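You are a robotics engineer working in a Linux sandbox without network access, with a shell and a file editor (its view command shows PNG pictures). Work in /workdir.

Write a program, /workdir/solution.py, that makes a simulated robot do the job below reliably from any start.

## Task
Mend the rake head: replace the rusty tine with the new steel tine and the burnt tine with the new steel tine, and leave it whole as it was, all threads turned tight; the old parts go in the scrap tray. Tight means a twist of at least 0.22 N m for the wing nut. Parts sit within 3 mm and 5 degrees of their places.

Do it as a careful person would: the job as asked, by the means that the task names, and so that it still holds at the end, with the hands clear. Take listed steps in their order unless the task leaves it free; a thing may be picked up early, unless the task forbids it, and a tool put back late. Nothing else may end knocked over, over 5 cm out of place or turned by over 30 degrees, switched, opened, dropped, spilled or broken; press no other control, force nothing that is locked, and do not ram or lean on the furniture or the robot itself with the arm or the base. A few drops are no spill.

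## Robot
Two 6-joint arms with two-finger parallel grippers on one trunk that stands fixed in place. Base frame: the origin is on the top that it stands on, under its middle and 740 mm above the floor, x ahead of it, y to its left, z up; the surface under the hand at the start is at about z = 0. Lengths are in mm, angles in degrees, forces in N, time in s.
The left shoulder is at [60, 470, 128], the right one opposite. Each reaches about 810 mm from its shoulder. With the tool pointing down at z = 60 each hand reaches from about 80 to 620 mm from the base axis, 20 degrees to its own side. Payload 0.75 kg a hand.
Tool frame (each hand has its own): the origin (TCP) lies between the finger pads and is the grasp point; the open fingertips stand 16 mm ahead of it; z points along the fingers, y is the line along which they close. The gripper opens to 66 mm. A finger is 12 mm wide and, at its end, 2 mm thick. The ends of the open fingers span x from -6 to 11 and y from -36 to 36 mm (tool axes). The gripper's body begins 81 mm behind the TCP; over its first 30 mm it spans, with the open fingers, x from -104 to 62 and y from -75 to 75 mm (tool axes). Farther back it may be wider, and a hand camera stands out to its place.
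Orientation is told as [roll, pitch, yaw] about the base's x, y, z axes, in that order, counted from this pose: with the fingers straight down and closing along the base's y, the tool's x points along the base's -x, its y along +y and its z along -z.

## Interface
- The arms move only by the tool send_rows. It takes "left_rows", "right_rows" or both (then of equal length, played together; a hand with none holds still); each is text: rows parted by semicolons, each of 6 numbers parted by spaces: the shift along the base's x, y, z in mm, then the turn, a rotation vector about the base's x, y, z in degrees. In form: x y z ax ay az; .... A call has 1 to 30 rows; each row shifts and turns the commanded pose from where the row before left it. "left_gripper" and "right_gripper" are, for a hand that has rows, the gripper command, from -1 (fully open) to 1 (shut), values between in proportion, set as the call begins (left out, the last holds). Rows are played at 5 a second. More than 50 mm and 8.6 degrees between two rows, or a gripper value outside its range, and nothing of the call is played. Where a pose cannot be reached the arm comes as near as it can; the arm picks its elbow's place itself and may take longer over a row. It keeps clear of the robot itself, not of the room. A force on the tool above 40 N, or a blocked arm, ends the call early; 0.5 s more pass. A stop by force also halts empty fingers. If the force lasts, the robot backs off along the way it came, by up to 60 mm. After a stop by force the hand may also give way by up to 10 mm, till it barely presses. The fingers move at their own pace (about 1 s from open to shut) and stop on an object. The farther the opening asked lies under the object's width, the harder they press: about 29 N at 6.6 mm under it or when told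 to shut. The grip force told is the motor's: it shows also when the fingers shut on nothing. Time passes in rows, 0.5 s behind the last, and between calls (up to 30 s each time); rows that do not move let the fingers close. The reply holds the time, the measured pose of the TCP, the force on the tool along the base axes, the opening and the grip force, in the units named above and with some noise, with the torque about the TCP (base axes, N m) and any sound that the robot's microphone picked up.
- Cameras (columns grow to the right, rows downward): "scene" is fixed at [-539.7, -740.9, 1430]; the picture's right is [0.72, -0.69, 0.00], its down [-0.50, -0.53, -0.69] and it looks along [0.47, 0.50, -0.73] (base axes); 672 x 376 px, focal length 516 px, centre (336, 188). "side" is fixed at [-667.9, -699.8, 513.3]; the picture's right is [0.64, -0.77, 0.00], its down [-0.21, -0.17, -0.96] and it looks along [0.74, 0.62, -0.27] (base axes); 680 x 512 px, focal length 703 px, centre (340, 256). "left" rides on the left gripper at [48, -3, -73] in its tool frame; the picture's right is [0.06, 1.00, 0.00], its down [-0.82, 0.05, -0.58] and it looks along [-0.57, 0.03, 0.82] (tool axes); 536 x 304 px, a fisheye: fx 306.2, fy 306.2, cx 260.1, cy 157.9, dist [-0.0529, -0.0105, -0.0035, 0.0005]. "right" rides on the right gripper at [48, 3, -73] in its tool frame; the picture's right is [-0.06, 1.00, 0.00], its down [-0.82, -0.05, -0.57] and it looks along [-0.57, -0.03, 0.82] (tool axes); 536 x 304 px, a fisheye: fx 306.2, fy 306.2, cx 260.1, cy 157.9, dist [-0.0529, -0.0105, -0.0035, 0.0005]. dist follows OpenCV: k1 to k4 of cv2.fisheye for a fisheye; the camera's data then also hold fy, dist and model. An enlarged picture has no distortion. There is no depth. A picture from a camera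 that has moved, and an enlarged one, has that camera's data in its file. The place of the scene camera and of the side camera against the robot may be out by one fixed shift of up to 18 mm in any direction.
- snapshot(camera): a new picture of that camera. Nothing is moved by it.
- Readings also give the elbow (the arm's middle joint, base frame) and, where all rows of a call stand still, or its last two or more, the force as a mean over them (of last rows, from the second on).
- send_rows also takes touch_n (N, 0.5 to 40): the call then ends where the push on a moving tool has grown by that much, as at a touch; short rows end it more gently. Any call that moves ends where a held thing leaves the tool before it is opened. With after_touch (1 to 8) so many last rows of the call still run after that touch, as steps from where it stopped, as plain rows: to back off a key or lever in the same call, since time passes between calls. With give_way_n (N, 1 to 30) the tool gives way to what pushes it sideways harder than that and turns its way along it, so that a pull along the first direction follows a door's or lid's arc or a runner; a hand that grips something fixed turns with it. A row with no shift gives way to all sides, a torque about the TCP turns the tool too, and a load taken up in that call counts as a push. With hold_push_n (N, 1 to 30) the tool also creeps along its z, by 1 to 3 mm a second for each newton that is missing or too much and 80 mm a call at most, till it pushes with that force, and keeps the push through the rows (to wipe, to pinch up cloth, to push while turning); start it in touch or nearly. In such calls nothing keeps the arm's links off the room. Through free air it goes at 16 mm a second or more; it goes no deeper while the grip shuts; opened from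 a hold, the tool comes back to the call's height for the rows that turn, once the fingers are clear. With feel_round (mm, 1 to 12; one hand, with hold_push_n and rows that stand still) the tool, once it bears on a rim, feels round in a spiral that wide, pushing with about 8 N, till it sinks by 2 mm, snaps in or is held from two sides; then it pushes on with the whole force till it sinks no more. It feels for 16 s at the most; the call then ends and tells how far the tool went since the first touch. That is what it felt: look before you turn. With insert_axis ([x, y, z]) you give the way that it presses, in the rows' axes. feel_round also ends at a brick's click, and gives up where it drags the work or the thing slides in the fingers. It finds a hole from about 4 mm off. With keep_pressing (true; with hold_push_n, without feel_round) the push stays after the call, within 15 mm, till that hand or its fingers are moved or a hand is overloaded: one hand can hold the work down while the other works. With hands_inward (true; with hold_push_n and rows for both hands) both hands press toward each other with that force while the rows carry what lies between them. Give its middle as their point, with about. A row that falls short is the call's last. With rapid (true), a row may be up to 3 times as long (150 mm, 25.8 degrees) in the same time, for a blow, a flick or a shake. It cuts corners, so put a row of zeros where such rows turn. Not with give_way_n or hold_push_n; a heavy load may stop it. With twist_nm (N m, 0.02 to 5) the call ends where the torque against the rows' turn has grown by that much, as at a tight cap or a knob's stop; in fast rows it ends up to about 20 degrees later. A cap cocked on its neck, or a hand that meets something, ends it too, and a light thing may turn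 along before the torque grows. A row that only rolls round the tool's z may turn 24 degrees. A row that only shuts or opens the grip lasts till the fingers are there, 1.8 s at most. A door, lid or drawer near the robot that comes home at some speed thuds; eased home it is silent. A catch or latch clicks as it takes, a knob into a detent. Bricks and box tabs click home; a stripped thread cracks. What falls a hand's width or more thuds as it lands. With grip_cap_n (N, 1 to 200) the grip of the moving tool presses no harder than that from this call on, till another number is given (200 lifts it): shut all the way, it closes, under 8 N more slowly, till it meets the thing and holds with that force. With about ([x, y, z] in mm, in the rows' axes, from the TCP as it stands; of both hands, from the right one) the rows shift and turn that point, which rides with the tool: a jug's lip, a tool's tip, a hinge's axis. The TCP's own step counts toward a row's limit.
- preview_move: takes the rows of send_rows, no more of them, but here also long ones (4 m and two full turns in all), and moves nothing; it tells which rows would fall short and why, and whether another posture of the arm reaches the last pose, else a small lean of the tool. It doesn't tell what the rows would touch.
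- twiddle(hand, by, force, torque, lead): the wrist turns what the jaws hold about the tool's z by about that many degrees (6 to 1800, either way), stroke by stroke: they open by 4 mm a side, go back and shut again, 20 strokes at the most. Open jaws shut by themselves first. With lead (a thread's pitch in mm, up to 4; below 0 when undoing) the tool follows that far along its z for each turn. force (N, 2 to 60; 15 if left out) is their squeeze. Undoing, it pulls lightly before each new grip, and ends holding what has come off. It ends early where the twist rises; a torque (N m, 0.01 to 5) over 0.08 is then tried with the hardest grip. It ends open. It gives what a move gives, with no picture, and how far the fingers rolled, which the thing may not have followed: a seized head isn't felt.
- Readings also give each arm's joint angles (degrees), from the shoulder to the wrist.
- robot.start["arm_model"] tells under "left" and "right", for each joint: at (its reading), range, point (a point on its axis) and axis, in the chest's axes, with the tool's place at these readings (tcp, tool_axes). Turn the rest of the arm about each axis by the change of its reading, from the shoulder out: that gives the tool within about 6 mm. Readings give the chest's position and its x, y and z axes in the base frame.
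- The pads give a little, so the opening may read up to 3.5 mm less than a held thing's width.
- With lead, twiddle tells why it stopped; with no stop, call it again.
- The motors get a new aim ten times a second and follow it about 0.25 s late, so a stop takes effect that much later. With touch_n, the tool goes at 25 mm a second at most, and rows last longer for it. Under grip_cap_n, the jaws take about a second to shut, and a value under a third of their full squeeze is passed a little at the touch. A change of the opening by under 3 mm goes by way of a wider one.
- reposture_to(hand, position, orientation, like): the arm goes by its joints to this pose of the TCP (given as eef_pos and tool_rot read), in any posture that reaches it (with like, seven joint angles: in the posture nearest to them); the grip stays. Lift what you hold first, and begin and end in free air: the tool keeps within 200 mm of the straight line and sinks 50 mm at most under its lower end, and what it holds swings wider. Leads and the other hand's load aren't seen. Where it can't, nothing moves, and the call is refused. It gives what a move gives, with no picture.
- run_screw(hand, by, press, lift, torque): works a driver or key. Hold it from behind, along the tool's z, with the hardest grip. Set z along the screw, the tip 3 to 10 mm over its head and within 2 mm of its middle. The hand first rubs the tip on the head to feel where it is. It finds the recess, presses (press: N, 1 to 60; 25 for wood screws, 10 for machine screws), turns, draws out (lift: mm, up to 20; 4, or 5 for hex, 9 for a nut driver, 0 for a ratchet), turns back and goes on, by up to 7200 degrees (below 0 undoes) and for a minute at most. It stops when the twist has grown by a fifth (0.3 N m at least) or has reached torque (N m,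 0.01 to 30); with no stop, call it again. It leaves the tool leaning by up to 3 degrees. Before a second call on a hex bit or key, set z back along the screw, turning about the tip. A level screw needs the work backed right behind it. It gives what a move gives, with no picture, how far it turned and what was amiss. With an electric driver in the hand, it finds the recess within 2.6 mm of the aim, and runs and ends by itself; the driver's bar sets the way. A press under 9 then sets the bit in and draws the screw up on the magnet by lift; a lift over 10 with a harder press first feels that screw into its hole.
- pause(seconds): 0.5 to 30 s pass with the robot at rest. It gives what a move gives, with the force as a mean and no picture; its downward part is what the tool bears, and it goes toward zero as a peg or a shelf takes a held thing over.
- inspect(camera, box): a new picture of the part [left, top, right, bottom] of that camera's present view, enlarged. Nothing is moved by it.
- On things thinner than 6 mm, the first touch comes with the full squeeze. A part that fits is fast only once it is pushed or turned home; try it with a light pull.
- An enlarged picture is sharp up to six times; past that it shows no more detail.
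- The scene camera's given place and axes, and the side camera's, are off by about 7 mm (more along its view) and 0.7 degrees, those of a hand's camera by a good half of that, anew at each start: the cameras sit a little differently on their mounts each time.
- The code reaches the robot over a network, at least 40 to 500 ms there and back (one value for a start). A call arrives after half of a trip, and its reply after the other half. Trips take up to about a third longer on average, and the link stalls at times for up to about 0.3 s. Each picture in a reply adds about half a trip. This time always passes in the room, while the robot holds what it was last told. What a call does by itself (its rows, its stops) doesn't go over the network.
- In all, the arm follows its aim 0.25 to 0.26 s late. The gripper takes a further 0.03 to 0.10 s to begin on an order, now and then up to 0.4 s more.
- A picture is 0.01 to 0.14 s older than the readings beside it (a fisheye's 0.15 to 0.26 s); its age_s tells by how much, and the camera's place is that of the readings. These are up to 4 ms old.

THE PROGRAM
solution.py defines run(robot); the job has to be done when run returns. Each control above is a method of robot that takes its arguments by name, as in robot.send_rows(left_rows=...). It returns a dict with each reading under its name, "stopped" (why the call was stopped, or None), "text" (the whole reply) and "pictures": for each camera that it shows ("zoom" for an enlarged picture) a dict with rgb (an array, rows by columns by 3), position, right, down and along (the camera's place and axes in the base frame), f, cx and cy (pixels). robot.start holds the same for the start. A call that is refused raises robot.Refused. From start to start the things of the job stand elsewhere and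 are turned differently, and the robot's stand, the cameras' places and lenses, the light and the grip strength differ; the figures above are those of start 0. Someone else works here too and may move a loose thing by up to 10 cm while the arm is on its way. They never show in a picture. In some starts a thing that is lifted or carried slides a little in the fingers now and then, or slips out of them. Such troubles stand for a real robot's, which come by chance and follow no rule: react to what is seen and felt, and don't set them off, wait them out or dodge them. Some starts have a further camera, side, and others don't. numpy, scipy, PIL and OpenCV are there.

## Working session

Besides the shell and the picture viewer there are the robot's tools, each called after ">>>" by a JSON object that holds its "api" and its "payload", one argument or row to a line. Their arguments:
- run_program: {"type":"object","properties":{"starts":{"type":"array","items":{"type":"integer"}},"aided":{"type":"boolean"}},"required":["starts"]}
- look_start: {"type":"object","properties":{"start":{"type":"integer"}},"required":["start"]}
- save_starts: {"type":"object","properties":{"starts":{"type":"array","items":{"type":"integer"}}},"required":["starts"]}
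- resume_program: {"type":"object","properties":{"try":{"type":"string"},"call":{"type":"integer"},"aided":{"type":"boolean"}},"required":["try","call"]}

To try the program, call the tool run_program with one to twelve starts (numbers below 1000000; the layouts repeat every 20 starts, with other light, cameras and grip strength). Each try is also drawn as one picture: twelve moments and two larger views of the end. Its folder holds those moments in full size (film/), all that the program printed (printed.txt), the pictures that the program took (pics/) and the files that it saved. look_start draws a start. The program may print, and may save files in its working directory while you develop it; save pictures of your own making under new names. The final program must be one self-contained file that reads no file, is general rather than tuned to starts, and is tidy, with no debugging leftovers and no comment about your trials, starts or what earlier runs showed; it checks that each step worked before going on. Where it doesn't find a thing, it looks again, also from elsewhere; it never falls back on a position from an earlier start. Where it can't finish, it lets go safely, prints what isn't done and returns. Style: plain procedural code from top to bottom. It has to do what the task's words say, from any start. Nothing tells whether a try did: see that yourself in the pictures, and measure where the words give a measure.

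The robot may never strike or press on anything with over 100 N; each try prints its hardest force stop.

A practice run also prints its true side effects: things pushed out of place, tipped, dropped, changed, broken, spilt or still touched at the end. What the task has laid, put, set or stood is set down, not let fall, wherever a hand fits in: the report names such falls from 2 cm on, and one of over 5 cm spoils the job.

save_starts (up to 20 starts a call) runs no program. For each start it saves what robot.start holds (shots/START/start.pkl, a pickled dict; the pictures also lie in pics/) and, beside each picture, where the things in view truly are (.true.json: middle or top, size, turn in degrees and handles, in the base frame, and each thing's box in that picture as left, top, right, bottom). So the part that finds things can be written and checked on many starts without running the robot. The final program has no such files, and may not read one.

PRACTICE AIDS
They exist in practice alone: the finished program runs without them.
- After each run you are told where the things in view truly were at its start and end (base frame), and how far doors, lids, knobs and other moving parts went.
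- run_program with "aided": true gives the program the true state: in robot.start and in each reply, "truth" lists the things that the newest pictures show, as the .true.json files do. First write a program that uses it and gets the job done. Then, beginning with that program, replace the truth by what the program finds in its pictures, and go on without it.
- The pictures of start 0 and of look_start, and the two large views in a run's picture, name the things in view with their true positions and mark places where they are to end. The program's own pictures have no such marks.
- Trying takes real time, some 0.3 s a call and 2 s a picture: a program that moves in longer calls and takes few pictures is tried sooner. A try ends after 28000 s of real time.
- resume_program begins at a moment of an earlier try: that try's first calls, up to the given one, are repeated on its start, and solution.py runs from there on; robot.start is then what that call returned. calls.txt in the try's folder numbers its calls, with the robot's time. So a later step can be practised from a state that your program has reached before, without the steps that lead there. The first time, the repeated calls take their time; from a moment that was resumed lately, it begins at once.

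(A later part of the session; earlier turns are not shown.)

```bash
cd /workdir; ls; wc -l src/*.py; cat dev/build.sh; cat src/a_base.py src/a_shapes.py
```

```text
__pycache__
dev
mont.py
pics
runs
shots
solution.py
src
start0
summ.py
   86 src/a_base.py
  113 src/a_shapes.py
  174 src/b_model.py
  319 src/c_sight.py
  233 src/d_move.py
  111 src/e_bearings.py
  213 src/f_nuts.py
  130 src/g_strip.py
  184 src/h_tines.py
   16 src/y_run.py
 1579 total
#!/bin/bash
# build.sh final | build.sh dev [resume.pkl|-] [extra.py]
cd /workdir
cat src/[a-y]*.py > solution.py
if [ "$1" != final ]; then
  if [ -n "$2" ] && [ "$2" != - ]; then echo -e "\nRESUME = '$(realpath $2)'" >> solution.py; else echo -e "\nRESUME = None" >> solution.py; fi
  echo "TOP = '$(cat dev/top.txt)'.split()" >> solution.py
  [ -n "$3" ] && cat $3 >> solution.py
  cat dev/harness.py >> solution.py
fi
python3 -m py_compile solution.py && wc -l solution.py
"""Mends the rake head: wing nuts off, keeper strip off, two tines changed, strip on, nuts tight.

Lengths are in mm, angles in degrees, poses are 4 x 4 matrices in the base frame. One Kalman filter
holds the errors of the joint readings, the cameras' mounts and the poses of all things. It is fed
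by the edges that the hand cameras see, and every move is made in its corrected coordinates.
"""
import cv2
import numpy as np
from scipy.linalg import block_diag
from scipy.ndimage import gaussian_filter1d
from scipy.spatial.transform import Rotation

HANDS = ('left', 'right')
JOINTS = [0, 1, 3, 4, 5, 6]
RAD = np.pi / 180
UP = np.array([0., 0., 1.])
DOWN = np.diag([-1., 1., -1.])

WORLD = {}  # the robot, its last reading, and the filter's state and covariance
ARM = {}    # for each hand: its model, angles, commanded pose and friction
THING = {}  # for each thing: its shape, what carries it, its pose on that, its slot in the state


# ---------------------------------------------------------------- geometry

def rot(vector):
    return cv2.Rodrigues(np.asarray(vector, float) * RAD)[0]


def rotvec(rotation):
    return Rotation.from_matrix(rotation).as_rotvec(degrees=True)


def frame(position=(0, 0, 0), rotation=np.eye(3)):
    pose = np.eye(4)
    pose[:3, :3], pose[:3, 3] = rotation, position
    return pose


def apply(pose, points):
    return np.asarray(points, float) @ pose[:3, :3].T + pose[:3, 3]


def inverse(pose):
    return frame(-pose[:3, 3] @ pose[:3, :3], pose[:3, :3].T)


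def skew(v):
    return np.array([[0, -v[2], v[1]], [v[2], 0, -v[0]], [-v[1], v[0], 0]])


def norm(vectors):
    return np.linalg.norm(vectors, axis=-1)


def unit(vectors):
    return vectors / (norm(vectors)[..., None] + 1e-9)


def squared_up(rotation):
    u, _, v = np.linalg.svd(rotation)
    return u @ v


def yaw_of(pose):
    """The heading of a pose, read from its y axis so that it suits things and hands alike."""
    return np.arctan2(-pose[0, 1], pose[1, 1]) / RAD


def tilt_of(pose):
    return np.arccos(np.clip(pose[2, 2], -1, 1)) / RAD


def upright(position, yaw=0.):
    return frame(position, rot(UP * yaw))


def raised(pose, height):
    return frame(UP * height) @ pose


def gap(pose, goal):
    """The shift and the turn that lead from a pose to a goal."""
    return np.r_[goal[:3, 3] - pose[:3, 3], rotvec(goal[:3, :3] @ pose[:3, :3].T)]


# ---------------------------------------------------------------- the shapes of the things

TABLE, GREEN, TAN, BROWN, RED, UNKNOWN = range(6)
CHROMA = np.array([[-.22, .22], [-.38, -.2], [.2, -.42], [.42, -.5], [.75, -.05], [0, 0]])  # log R/G, log B/G

STUDS = (-160, 0, 160)
TINE_HOLES = range(-180, 181, 40)
BEAM_TOP, STRIP_SEAT, NUT_SEAT, STUD_TOP = 108, 120, 134, 148
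TINE_LENGTH, HEAD_HEIGHT, HEAD_WIDTH = 97, 12, 13
STRIP_WIDTH, STRIP_HEIGHT, NUT_SPAN, PITCH = 30, 14, 40, 1.25


def outline(corners, spacing, *more):
    """Samples (point, direction, and whatever more is given) along a line of corners."""
    rows = []
    for a, b in zip(np.array(corners[:-1], float), np.array(corners[1:], float)):
        count = max(1, round(norm(b - a) / spacing))
        rows += [[*a + (b - a) * (i + .5) / count, *unit(b - a), *more] for i in range(count)]
    return rows


def rectangle(x0, x1, y0, y1, z):
    return [(x0, y0, z), (x0, y1, z), (x1, y1, z), (x1, y0, z), (x0, y0, z)]


def lathe(profile, rims):
    """The contour of a turned part, from its (radius, height) profile and the corners that show as rims.

    A sample shows while the cosine between its facing and the way to the eye is within its two bounds.
    """
    rows = []
    for i, ((r0, z0), (r1, z1)) in enumerate(zip(profile, profile[1:])):
        for angle in np.arange(0, 360, 10):
            turn = rot(UP * angle)
            facing = turn @ unit(np.array([z0 - z1, 0., r1 - r0]))
            rows += outline([turn @ (r0, 0, z0), turn @ (r1, 0, z1)], 1.5, *facing, -.07, .07)
            rows += [[*turn @ (profile[k][0], 0, profile[k][1]), *turn[:, 1], *facing, 0, 1]
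                     for k in (i, i + 1) if rims.get(k) in (i, 'both')]
    return rows


def wings(profile, half):
    """The contour of two flat wings along y, from their (radius, height) profile and half thickness."""
    rows = []
    for side in (-1, 1):
        for x in (-half, half):
            rows += outline([(x, side * r, z) for r, z in profile], 1.2, np.sign(x), 0, 0, 0, 1)
        for (r0, z0), (r1, z1) in zip(profile, profile[1:]):
            corners = [(-half, side * r0, z0), (-half, side * r1, z1), (half, side * r1, z1), (half, side * r0, z0)]
            rows += outline(corners + corners[:1], 1.5, *unit(np.array([0., side * (z0 - z1), r1 - r0])), .1, 1)
    return rows


def mirrored(boxes):
    return [box for k, x0, x1, y0, y1, z0, z1 in boxes
            for box in ((k, x0, x1, y0, y1, z0, z1), (k, x0, x1, -y1, -y0, z0, z1))]


def shape(boxes, contour=(), patches=()):
    """Boxes are (colour, x0, x1, y0, y1, z0, z1); those of a known colour give edges.

    Patches are (colour, x0, x1, y0, y1, z): flat faces by which the thing is told from afar.
    """
    edges, hull = [], []
    for colour, x0, x1, y0, y1, z0, z1 in boxes:
        if colour != UNKNOWN:
            posts = [[(x, y, z0), (x, y, z1)] for x in (x0, x1) for y in (y0, y1)]
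            for corners in posts + [rectangle(x0, x1, y0, y1, z) for z in (z0, z1)]:
                edges += outline(corners, 3.5, 0)
        hull += [(x, y, z) for x in np.linspace(x0, x1, 2 + int(x1 - x0) // 20)
                 for y in np.linspace(y0, y1, 2 + int(y1 - y0) // 20) for z in np.linspace(z0, z1, 2 + int(z1 - z0) // 30)]
    return dict(boxes=np.array(boxes, float), edges=np.array(edges), hull=np.array(hull), contour=np.array(contour),
                patches=patches)


STAND = shape([(BROWN, -45, 45, -250, 250, 0, 12), (BROWN, 45, 154, -25, 25, 0, 12),
               (UNKNOWN, 126, 156, -27, 27, 12, 100)]
              + mirrored([(BROWN, -34.6, 34.6, 197.4, 235.3, 12, 80), (BROWN, -34.6, -21, 197.4, 235.3, 80, 99.6),
                          (BROWN, 21, 34.6, 197.4, 235.3, 80, 99.6), (BROWN, -21, 21, 221, 235.3, 80, 99.6)]),
              patches=[(GREEN, -15, 15, -205, 205, NUT_SEAT), (GREEN, 20, 150, -13, 13, 102)])
RAKE = shape([(TAN, -20, 20, -220, 220, 80, BEAM_TOP), (UNKNOWN, 20, 152, -14, 14, 80, BEAM_TOP)]
             + [(UNKNOWN, -4, 4, y - 4, y + 4, BEAM_TOP, STUD_TOP) for y in STUDS]
             + [(UNKNOWN, -6.5, 6.5, y - 6.5, y + 6.5, BEAM_TOP, STRIP_SEAT - .1) for y in TINE_HOLES]
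             + [(UNKNOWN, -4, 4, y - 4, y + 4, 23, 80) for y in TINE_HOLES])
STRIP = shape([(GREEN, -15, 15, -205, 205, 0, STRIP_HEIGHT)], patches=[(GREEN, -15, 15, -205, 205, 10)])
STRIP_END = shape([(GREEN, -15, 15, -45, 160, 0, STRIP_HEIGHT)])
BLOCK = shape([(BROWN, -45, 45, -50, 50, 0, 70)], patches=[(BROWN, -50, 50, -52, 52, 35)])
TRAY = shape(mirrored([(UNKNOWN, -75, 75, 74, 80, 0, 30)]) + [(UNKNOWN, x, x + 6, -80, 80, 0, 30) for x in (-75, 69)],
             patches=[(RED, -78, 78, -78, 78, 16)])
HAND = shape([(UNKNOWN, -104, 62, -75, 75, -125, -81)])
TRUNK = shape([(UNKNOWN, -46, 46, -46, 46, 0, 75), (UNKNOWN, -25, 25, -25, 25, 75, 700)]
              + mirrored([(UNKNOWN, -45, 165, 365, 575, 0, 70), (UNKNOWN, -10, 130, 400, 540, 70, 250)]))
NUT = shape([(UNKNOWN, -8.5, 8.5, -8.5, 8.5, 0, 11), (UNKNOWN, -2.2, 2.2, -20, 20, 2, 21)],
            lathe([(4.6, 10.7), (8.1, 10.4), (8.4, 9.7), (8.4, 0)], {0: 0, 1: 0, 3: 2})
            + wings([(6.5, 10.7), (12.1, 20), (17, 21), (20, 17.6), (19.6, 10.8), (14, 3.8), (8.3, 2.2)], 2.15))
TINE = shape([(UNKNOWN, -6.5, 6.5, -6.5, 6.5, -HEAD_HEIGHT, 0), (UNKNOWN, -3.5, 3.5, -3.5, 3.5, -TINE_LENGTH, -HEAD_HEIGHT)],
             lathe([(4.5, 0), (5.5, -.3), (6.5, -1.5), (6.5, -12), (3.4, -12.1), (3.4, -80), (.6, -97)], {1: 0, 3: 2}))
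HOLE = shape([], lathe([(4.6, 0), (6, 0)], {0: 0}))
STUD = shape([], lathe([(2.8, 0), (2.9, 0), (4, -1.5), (4, -14)], {0: 0}))


def fingers(opening):
    """The fingers as stepped boxes, and the outline of their dark tips with the step in brightness across it."""
    rows, y = [], opening / 2 - .19
    for side in (-1, 1):
        for corners in ([(8.5, y, 16), (-1.07, y, 16.1), (-12.26, y + 3.2, -14)],
                        [(12.8, y + 10.7, -4), (8.5, y + 2.95, 16)]):
            rows += outline([(x, side * across, z) for x, across, z in corners], 1.5, -side * .5)[1:-1]
    steps = [(UNKNOWN, -1.5 - .37 * b, 9 + .215 * b, y - .5 + .1 * a, y + 3.5 + .39 * b, 16.5 - b, 16.5 - a)
             for a, b in ((0, 4), (4, 10), (10, 18), (18, 28), (28, 40), (40, 54))]
    return dict(shape(mirrored(steps + [(UNKNOWN, -30, 22, y + 5, y + 40, -81, -37)])), tips=np.array(rows))
```

```bash
cd /workdir; cat src/b_model.py src/c_sight.py
```

```text
# ---------------------------------------------------------------- the arms and the filter

JOINT_OFFSET = [1.5, 1.5, 1.5, 2.5, 2.5, 4]  # spread of each reading's fixed error
JOINT_FLEX = [0, .8, .8, .4, .5, 0]          # ... of its error under the arm's weight
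JOINT_DRIFT = [.1, .12, .15, .2, .2, .25]    # ... of what changes from posture to posture
JOINT_PLAY = [.1, .05, .05, .1, .1, .15]     # ... of what changes with the way it last turned

# The friction model of an arm: each joint's dead band, its fixed sag, its sag under weight, and a drift in height.
FRICTION_GUESS = [.27, .7, .45, .12, .25, .25] + [0, -.1, .3, 0, -1.3, .3] + [0] * 6 + [0]
FRICTION_SPREAD = [.08, .2, .2, .06, .1, .1] + [.1, .3, .3, .1, .6, .3] + [0, .5, .5, .3, 1, 0] + [3]
FRICTION_DRIFT = [.005] * 6 + [.02, .03, .03, .02, .04, .04] + [0] * 6 + [.35]


def kinematics(hand, angles):
    """The tool's pose at these angles, and the twist that one degree of each joint gives."""
    arm, pose, twists = ARM[hand], np.eye(4), []
    for axis, point, angle in zip(arm['axes'], arm['points'], angles - arm['zero']):
        direction, turn = pose[:3, :3] @ axis, rot(axis * angle)
        twists.append([*skew(apply(pose, point)) @ direction * RAD, *direction])
        pose = pose @ frame(point - turn @ point, turn)
    return pose @ arm['tool'], np.array(twists).T


def jacobian(twists, point):
    return np.vstack([twists[:3] - skew(point) @ twists[3:] * RAD, twists[3:]])


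def angles_for(hand, goal, angles):
    """The joint angles near the given ones that put the tool at the goal, or None."""
    for _ in range(25):
        pose, twists = kinematics(hand, angles)
        error = gap(pose, goal)
        if np.abs(error).max() < .005:
            return angles
        step = np.linalg.lstsq(jacobian(twists, pose[:3, 3]), error, rcond=None)[0]
        angles = angles + step * min(1, 15 / np.abs(step).max())
    return None


def levers(hand, angles):
    """How hard the hand's weight turns each joint, as a share of the most it can."""
    pose, twists = kinematics(hand, angles)
    return jacobian(twists, apply(pose, (0, 0, -100)))[2] / RAD / 500


def misreading(hand, angles):
    """The matrix that turns an arm's part of the state into the errors of its joint readings."""
    return np.hstack([np.eye(6), np.eye(6), np.diag(levers(hand, angles)), np.diag(ARM[hand]['heading'])])


def joint_errors(hand, angles):
    return misreading(hand, angles) @ WORLD['state'][ARM[hand]['slot']]


def new_slot(spread):
    start = len(WORLD['state'])
    WORLD['state'] = np.r_[WORLD['state'], np.zeros(len(spread))]
    WORLD['cov'] = block_diag(WORLD['cov'], np.diag(np.square(spread)))
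    return np.arange(start, start + len(spread))


def note(name, form, on, pose, spread=0):
    """Notes a thing afresh at a pose on its carrier (None: the table), known to within a spread."""
    slot = THING[name]['slot'] if name in THING else new_slot(np.zeros(6))
    WORLD['state'][slot] = WORLD['cov'][slot] = WORLD['cov'][:, slot] = 0
    THING[name] = dict(shape=form, on=on, pose=pose, slot=slot)
    loosen(name, spread)


def loosen(name, spread):
    slot = THING[name]['slot']
    WORLD['cov'][slot, slot] += np.square(spread)


def hand_over(name, on, spread=0):
    """Lets another carrier take a thing where it is now."""
    note(name, THING[name]['shape'], on, inverse(pose_of(on)) @ pose_of(name), spread)


def locate(name):
    """The true pose of a hand or a thing, and the twist that each number of the state gives it."""
    state = WORLD['state']
    if name is None:
        return np.eye(4), np.zeros((6, len(state)))
    if name in HANDS:
        arm, effect = ARM[name], np.zeros((6, len(state)))
        matrix = misreading(name, arm['angles'])
        pose, twists = kinematics(name, arm['angles'] + matrix @ state[arm['slot']])
        effect[:, arm['slot']] = twists @ matrix
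        return pose, effect
    thing = THING[name]
    pose, effect = locate(thing['on'])
    offset = state[thing['slot']]
    pose = pose @ thing['pose'] @ frame(offset[:3], rot(offset[3:]))
    turn = pose[:3, :3]
    effect[:, thing['slot']] += np.block([[turn, skew(pose[:3, 3]) @ turn * RAD], [0 * turn, turn]])
    return pose, effect


def pose_of(name):
    return locate(name)[0]


def memory():
    """All that the filter believes now, for recall."""
    return WORLD['state'].copy(), WORLD['cov'].copy(), {name: dict(thing) for name, thing in THING.items()}


def recall(belief):
    WORLD['state'], WORLD['cov'] = belief[0].copy(), belief[1].copy()
    THING.clear()
    THING.update({name: dict(thing) for name, thing in belief[2].items()})


def set_read_pose(hand, pose, guess):
    """Takes in a new reading of a tool's pose; the farther it went, the less its drift is known."""
    arm = ARM[hand]
    angles = angles_for(hand, pose, guess)
    angles = guess if angles is None else angles
    moved = angles - arm['angles']
    arm['heading'] = np.clip(arm['heading'] + moved / .15, -1, 1)
    kept, slot = np.exp(-norm(moved * [1, 1, 1, .5, .5, .1]) / 60), arm['slot'][:6]
    WORLD['state'][slot] *= kept
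    WORLD['cov'][slot] *= kept
    WORLD['cov'][:, slot] *= kept
    WORLD['cov'][slot, slot] += (1 - kept ** 2) * np.square(JOINT_DRIFT)
    arm['angles'] = angles


def read_pose(reading, hand):
    turn = Rotation.from_euler('xyz', reading[hand + '_tool_rot'], degrees=True).as_matrix()
    return frame(reading[hand + '_eef_pos'], turn @ DOWN)


def camera_pose(picture):
    return frame(picture['position'], squared_up(np.column_stack([picture[k] for k in ('right', 'down', 'along')])))


def reading_of(hand, name):
    return WORLD['reading'][hand + '_' + name]


def take_reading(reading):
    WORLD['reading'] = reading
    for hand in HANDS:
        set_read_pose(hand, read_pose(reading, hand), np.array(reading_of(hand, 'joint angles'))[JOINTS])
        THING[hand + ' fingers']['shape'] = fingers(reading_of(hand, 'gripper_width'))


def set_up(robot):
    start = robot.start
    WORLD.update(robot=robot, reading=start, state=np.zeros(0), cov=np.zeros((0, 0)))
    ARM.clear()
    THING.clear()
    chest = frame(start['chest position'], squared_up(np.transpose(start['chest axes'])))
    for hand in HANDS:
        model, pose, picture = start['arm_model'][hand], read_pose(start, hand), start['pictures'][hand]
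        axes, points, zero, limits = (np.array(model[k], float)[JOINTS] for k in ('axis', 'point', 'at', 'range'))
        ARM[hand] = dict(
            axes=unit(axes) @ chest[:3, :3].T, points=apply(chest, points), zero=zero, limits=limits,
            tool=chest @ frame(model['tcp'], squared_up(np.transpose(model['tool_axes']))),
            angles=zero, heading=np.zeros(6), lens=lens_of(picture), mount=inverse(pose) @ camera_pose(picture),
            friction=np.array(FRICTION_GUESS, float), friction_cov=np.diag(np.square(FRICTION_SPREAD)),
            command=frame(pose[:3, 3], DOWN if tilt_of(pose) > 176 and abs(yaw_of(pose)) < 2 else pose[:3, :3]),
            slot=new_slot(JOINT_DRIFT + JOINT_OFFSET + JOINT_FLEX + JOINT_PLAY))
        mount = ARM[hand]['mount']
        note(hand + ' mount', shape([]), hand, frame(mount[:3, 3]), [3, 3, 4, .5, .5, .5])
        note(hand + ' camera', shape([]), hand + ' mount', frame(rotation=mount[:3, :3]))
        note(hand + ' body', HAND, hand, frame())
        note(hand + ' fingers', fingers(66), hand, frame())
    note('trunk', TRUNK, None, frame())
    take_reading(start)


# ---------------------------------------------------------------- pictures

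def lens_of(picture):
    return dict(f=picture['f'], centre=np.array([picture['cx'], picture['cy']]) - .5, dist=picture.get('dist'),
                size=np.array(picture['rgb'].shape[1::-1]))


def fisheye(angle, k):
    s = angle * angle
    return 1 + s * (k[0] + s * (k[1] + s * (k[2] + s * k[3])))


def project(view, points):
    q = apply(inverse(view['pose']), points)
    if view['dist'] is None:
        scale = 1 / np.maximum(q[..., 2], 1e-3)
    else:
        radius = norm(q[..., :2]) + 1e-9
        angle = np.arctan2(radius, q[..., 2])
        scale = np.where(angle < 1.35, angle * fisheye(angle, view['dist']), 100) / radius
    return q[..., :2] * (scale * view['f'])[..., None] + view['centre']


def rays(view, pixels):
    plane = (pixels - view['centre']) / view['f']
    if view['dist'] is not None:
        radius = angle = norm(plane) + 1e-9
        for _ in range(6):
            angle = np.minimum(radius / fisheye(angle, view['dist']), 1.5)
        plane = plane * (np.tan(angle) / radius)[..., None]
    return unit(np.concatenate([plane, np.ones_like(plane[..., :1])], -1)) @ view['pose'][:3, :3].T


def sample(image, pixels):
    """The image at a two-dimensional array of pixel places; zero outside of it."""
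    return cv2.remap(image, np.clip(pixels, -9, 9999).astype(np.float32), None, cv2.INTER_LINEAR)


def chroma(rgb):
    level = np.log(rgb + 6)
    return level[..., ::2] - level[..., 1:2]


def features(rgb):
    return np.concatenate([np.log(rgb.mean(-1, keepdims=True) + 20), chroma(rgb)], -1)


def view_of(hand, picture):
    set_read_pose(hand, camera_pose(picture) @ inverse(ARM[hand]['mount']), ARM[hand]['angles'])
    return dict(lens_of(picture), hand=hand, rgb=picture['rgb'].astype(np.float32), pose=pose_of(hand + ' camera'))


def take(hand, around=None, width=170):
    """A new picture from a hand: the whole view, or so many pixels round a point, enlarged."""
    if around is None:
        return view_of(hand, WORLD['robot'].snapshot(camera=hand)['pictures'][hand])
    lens = dict(ARM[hand]['lens'], pose=pose_of(hand + ' camera'))
    corner = np.clip(project(lens, around) - width / 2, 0, lens['size'] - width).astype(int).tolist()
    box = corner + [corner[0] + width, corner[1] + width]
    return view_of(hand, WORLD['robot'].inspect(camera=hand, box=box)['pictures']['zoom'])


# ---------------------------------------------------------------- fitting the shapes to their edges

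def solids(leave_out=()):
    """The boxes of the things, each lot with the transform that leads into its frame."""
    return {name: (inverse(pose_of(name)), thing['shape']['boxes'])
            for name, thing in THING.items() if len(thing['shape']['boxes']) and name not in leave_out}


def cast(bodies, origin, directions):
    """How far each ray goes among the bodies, and the colour that it meets."""
    reach = np.where(directions[:, 2] < -1e-3, -origin[2] / np.minimum(directions[:, 2], -1e-3), np.inf)
    colour = np.where(reach < 900, TABLE, UNKNOWN)
    for into, boxes in bodies:
        local = (directions @ into[:3, :3].T + 1e-9)[:, None]
        low, high = ((boxes[:, k::2] - apply(into, origin)) / local for k in (1, 2))
        enter, leave = np.minimum(low, high).max(-1), np.maximum(low, high).min(-1)
        hits = np.where((leave > enter) & (enter > 0), enter, np.inf)
        colour = np.where(hits.min(1) < reach, boxes[hits.argmin(1), 0].astype(int), colour)
        reach = np.minimum(reach, hits.min(1))
    return reach, colour


def visible_edges(view, name, bodies):
    """The edge samples of a thing that should show, with the change of colour expected across each."""
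    pose, eye = pose_of(name), view['pose'][:3, 3]
    edges = THING[name]['shape'].get('tips', THING[name]['shape']['edges'])
    local, along, brightness = edges[:, :3], edges[:, 3:6] @ pose[:3, :3].T, edges[:, 6]
    points = apply(pose, local)
    pixels, distance = project(view, points), norm(points - eye)
    tangent = project(view, points + along / 2) - pixels
    keep = (pixels > 4).all(1) & (pixels < view['size'] - 5).all(1) & (norm(tangent) > .1 * view['f'] / distance)
    local, points, pixels, distance, brightness, tangent = (
        a[keep] for a in (local, points, pixels, distance, brightness, unit(tangent)))
    normal = tangent[:, ::-1] * [1, -1]
    others = [body for other, body in bodies.items() if other != name]
    by_colour = brightness == 0
    keep = cast(others, eye, unit(points - eye))[0] > distance - .5
    keep &= ~by_colour | (cast(bodies.values(), eye, unit(points - eye))[0] > distance - .3)
    far_a, a, b, far_b = (cast(bodies.values(), eye, rays(view, pixels + normal * s))[1] for s in (-3, -.3, .3, 3))
    keep &= ~by_colour | ((a != b) & (a != UNKNOWN) & (b != UNKNOWN) & (a == far_a) & (b == far_b))
    change = np.column_stack([brightness, (CHROMA[b] - CHROMA[a]) * by_colour[:, None]])
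    return [a[keep] for a in (local, pixels, tangent, normal, change)]


def match_edges(view, pixels, tangent, normal, change, reach):
    """Where each edge really lies, sought along its normal, and whether it was found."""
    steps = np.arange(-np.ceil(reach.max()) - 5, np.ceil(reach.max()) + 5.1, .5)
    line = pixels[:, None] + steps[None, :, None] * normal[:, None]
    profile = sum(sample(view['rgb'], line + k * tangent[:, None]) for k in (-1, 0, 1)) / 3
    smooth = gaussian_filter1d(profile, 1.5, axis=1)
    feature = features(smooth)
    rise, way = feature[:, 8:] - feature[:, :-8], unit(change)
    strength = (rise * way[:, None]).sum(-1) - .7 * np.abs(np.cross(rise, way[:, None])[..., 0])
    strength = strength / norm(change)[:, None]
    score = np.tanh(strength) * np.exp(-.3 * (steps[4:-4] / reach[:, None]) ** 2)
    best = np.where(np.abs(steps[4:-4]) <= reach[:, None], score, -1).argmax(1).clip(2, len(steps) - 11)
    rows = np.arange(len(best))
    window = profile[rows[:, None], best[:, None] + np.arange(-2, 11)]
    a, b = window[:, :2].mean(1), window[:, -2:].mean(1)
    by_colour = change[:, 0] == 0
    axis = unit(np.where(by_colour[:, None], unit(b) - unit(a), b - a))
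    contrast = ((b - a) * axis).sum(1)
    share = (((window - a[:, None]) * axis[:, None]).sum(-1) / np.maximum(contrast, 1e-3)[:, None]).clip(-.1, 1.1)
    offset = steps[best + 4] + (.5 - share.mean(1)) * 6.5
    found = (strength[rows, best] > .3) & (contrast > 4) & (~by_colour | (np.minimum(a.max(1), b.max(1)) > 35))
    return pixels + normal * offset[:, None], found


def linearise(view, name, local, normal):
    """The pixels of a thing's points, and how each number of the state moves them along the normals."""
    view['pose'], camera_effect = locate(view['hand'] + ' camera')
    pose, effect = locate(name)
    points = apply(pose, local)
    pixels = project(view, points)
    slope = np.column_stack([((project(view, points + step / 100) - pixels) * normal).sum(1) * 100
                             for step in np.eye(3)])
    return pixels, np.hstack([slope, np.cross(points, slope) * RAD]) @ (effect - camera_effect), norm(slope)


def gain(slopes, weights):
    """The Kalman gain for measurements with these slopes and weights."""
    cov = WORLD['cov']
    return np.linalg.solve(np.eye(len(cov)) + cov @ ((slopes.T * weights) @ slopes), cov) @ (slopes.T * weights)


def learn(slopes, errors, weights):
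    factor = gain(slopes, weights)
    cov = WORLD['cov'] - factor @ slopes @ WORLD['cov']
    WORLD.update(state=WORLD['state'] + factor @ errors, cov=(cov + cov.T) / 2)


def fit(view, names, needed=()):
    """Fits the named things to a picture. It is undone unless the needed ones were seen well.

    The errors along one edge go together, so the filter is told to grow less sure than their number suggests.
    """
    prior, share = WORLD['state'].copy(), {}
    for narrowing in (1, .6, .35, .2, .1, 0):
        view['pose'], bodies, matches = pose_of(view['hand'] + ' camera'), solids([view['hand'] + ' body', 'trunk']), {}
        for name in names:
            local, pixels, tangent, normal, change = visible_edges(view, name, bodies)
            if len(local) >= 8:
                slopes = linearise(view, name, local, normal)[1]
                spread = np.sqrt(((slopes @ WORLD['cov']) * slopes).sum(1).clip(0))
                reach = 3 + narrowing * np.minimum(3 * spread, 45)
                seen, found = match_edges(view, pixels, tangent, normal, change, reach)
                matches[name] = local, normal, seen, found, reach
        for softness in (2, 3, 4, 6) if matches else ():
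            parts = []
            for name, (local, normal, seen, found, reach) in matches.items():
                pixels, slopes, scale = linearise(view, name, local, normal)
                error, noise = ((seen - pixels) * normal).sum(1), np.hypot(.4, .15 * scale)
                width = np.maximum(reach / softness, 2 * noise)
                parts.append((slopes, error, found / (1 + (error / width) ** 2) ** 2 / (.4 * noise * width)))
                share[name] = np.mean(found & (np.abs(error) < 2 * noise))
            slopes, errors, weights = (np.concatenate(part) for part in zip(*parts))
            WORLD['state'] = prior + gain(slopes, weights) @ (errors + slopes @ (WORLD['state'] - prior))
    view.update(share=share, matches=matches)
    good = bool(matches) and all(name in matches and share[name] > .45 for name in needed)
    if good:
        learn(slopes, 0 * errors, weights / 12)
    else:
        WORLD['state'] = prior
    view['pose'] = pose_of(view['hand'] + ' camera')
    return good


def pinpoint(view, name, spread, rounds=6, floor=-1):
    """Moves a small steel part, within a spread, onto its contour in a picture; returns how well it shows.

    Whatever of it is below the floor is taken as hidden.
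    """
    start, contour, spread = pose_of(name), THING[name]['shape']['contour'], np.array(spread, float)
    eye, draw = view['pose'][:3, 3], np.random.default_rng(0)
    scale = view['f'] / norm(start[:3, 3] - eye)
    mean, width, shown = np.zeros(6), np.eye(6), 0.
    for blur in np.geomspace(.55 * scale, 1, rounds).clip(1):
        image = features(cv2.GaussianBlur(view['rgb'], None, blur))
        slopes = [cv2.Sobel(image, -1, *way) * blur / 8 for way in ((1, 0), (0, 1))]
        pose = start @ frame((mean * spread)[:3], rot((mean * spread)[3:]))
        points = apply(pose, contour[:, :3])
        facing = (contour[:, 6:9] @ pose[:3, :3].T * unit(eye - points)).sum(1)
        pixels = project(view, points)
        tangent = project(view, points + contour[:, 3:6] @ pose[:3, :3].T / 2) - pixels
        keep = (facing > contour[:, 9]) & (facing < contour[:, 10]) & (points[:, 2] > floor)
        keep &= (pixels > 2).all(1) & (pixels < view['size'] - 3).all(1)
        if keep.sum() < 12:
            return 0.
        weight, (tx, ty) = norm(tangent[keep]), unit(tangent[keep]).T[..., None]
        trials = mean + draw.normal(size=(1200, 6)) @ width.T
        turns = Rotation.from_rotvec((trials * spread)[:, 3:], degrees=True).as_matrix()
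        places = project(view, apply(start, contour[keep, :3] @ turns.swapaxes(1, 2) + (trials * spread)[:, None, :3]))
        gx, gy = (sample(slope, places) for slope in slopes)
        strength = (norm(gx * ty - gy * tx) - norm(gx * tx + gy * ty)).clip(0)
        scores = strength / (strength + .04) @ weight / weight.sum()
        best = np.argsort(.002 * (trials ** 2).sum(1) - scores)[:40]
        width = np.linalg.cholesky(1.2 * np.cov(trials[best].T) + .1 * width @ width.T)
        mean, shown = trials[best].mean(0), scores[best].mean()
    thing = THING[name]
    pose = start @ frame((mean * spread)[:3], rot((mean * spread)[3:]))
    note(name, thing['shape'], thing['on'], inverse(pose_of(thing['on'])) @ pose)
    return shown


def anchor(view, name, form, place, spread=1.5, floor=-1):
    """Pinpoints a stud or a hole of a thing and tells the filter where it shows; returns whether it does."""
    note('mark', form, name, frame(place))
    good = pinpoint(view, 'mark', [spread, spread, 0, 0, 0, 0], floor=floor) > .4
    seen = project(view, pose_of('mark')[:3, 3])
    del THING['mark']
    if good:
        pixels, slopes, scale = linearise(view, name, np.array([place, place], float), np.eye(2))
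        learn(slopes, seen - pixels[0], 1 / (.15 * scale) ** 2)
        view['pose'] = pose_of(view['hand'] + ' camera')
    return good


def look(hand, needed=()):
    """Takes a picture and fits the wooden parts and the open fingers; view['good'] tells if the needed ones showed."""
    view, names = take(hand), [name for name, thing in THING.items() if len(thing['shape']['edges'])]
    view['good'] = fit(view, names + [hand + ' fingers'] * (reading_of(hand, 'grasp_force') < 3), needed)
    return view


# ---------------------------------------------------------------- finding things from afar

def colour_map(view, colour):
    """1 where a picture has the colour, -1 where it has another, 0 where it is too dark to tell."""
    rgb = cv2.GaussianBlur(view['rgb'], None, 1)
    nearest = norm(chroma(rgb)[:, :, None] - CHROMA).argmin(-1)
    same = np.isin(nearest, [TAN, BROWN] if colour == BROWN else [colour])
    return np.where(rgb.max(-1) < 45, 0, 2 * same - 1).astype(np.float32)


def table_grid(height, step):
    x, y = np.meshgrid(np.arange(0, 600, step), np.arange(-700, 700, step), indexing='ij')
    return np.stack([x, y, np.full(x.shape, float(height))], -1)


def distance_to(bodies, points):
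    """How far each point is from the nearest of the bodies."""
    least = np.full(points.shape[:-1], np.inf)
    for into, boxes in bodies:
        local = apply(into, points)[..., None, :]
        least = np.minimum(least, norm(np.maximum(boxes[:, 1::2] - local, local - boxes[:, 2::2]).clip(0)).min(-1))
    return least


def search(view, name, form, yaws, step=4):
    """The upright pose on the table at which a shape's patches best meet a picture's colours, or None."""
    places = table_grid(0, step)
    scores = np.zeros((len(yaws), *places.shape[:2]), np.float32)
    others = solids([n for n in THING if carrier_of(n) in (name, *HANDS)])
    for weight, (colour, x0, x1, y0, y1, height) in zip((1, .25), form['patches']):
        evidence = sample(colour_map(view, colour), project(view, table_grid(height, step)))
        half = int(np.hypot(max(-x0, x1), max(-y0, y1)) + 20) // step
        cells = np.stack(np.meshgrid(*[np.arange(-half, half + 1) * step] * 2, [0], indexing='ij'), -1)[:, :, 0]
        for score, yaw in zip(scores, yaws):
            local = cells @ rot(UP * yaw)
            outside = np.maximum(np.array([x0, y0]) - local[..., :2], local[..., :2] - [x1, y1]).max(-1)
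            inner, ring = outside < 0, (outside > step) & (outside < 18)
            kernel = (inner / inner.sum() - .7 * ring / ring.sum()).astype(np.float32)
            score += weight * cv2.filter2D(evidence, -1, kernel, borderType=cv2.BORDER_CONSTANT)
    scores[:, distance_to(others.values(), places) < 25] = -1
    turn, i, j = np.unravel_index(scores.argmax(), scores.shape)
    return upright(places[i, j], yaws[turn]) if scores.max() > .65 else None


def carrier_of(name):
    """The hand or the thing on the table that a thing rests on in the end."""
    return name if name in HANDS or THING[name]['on'] is None else carrier_of(THING[name]['on'])


def sighted(view, name, seen):
    """Tells the filter that a picture shows a thing at about this place and heading."""
    pose, effect = locate(name)
    slopes = jacobian(effect - locate(view['hand'] + ' camera')[1], pose[:3, 3])[[0, 1, 5]]
    learn(slopes, gap(pose, seen)[[0, 1, 5]], 1 / np.square([6, 6, 2]))
    view['pose'] = pose_of(view['hand'] + ' camera')


def best_fit(view, names, guesses):
    """Fits things from each of several guesses at the first one's pose; keeps the best, if any is good."""
    before = memory()
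    score, belief = .6, before
    for guess in guesses:
        sighted(view, names[0], guess)
        if fit(view, names, names[:1]) and view['share'][names[0]] > score:
            score, belief = view['share'][names[0]], memory()
        recall(before)
        if score > .88:
            break
    recall(belief)
    view['pose'] = pose_of(view['hand'] + ' camera')
    return belief is not before
```

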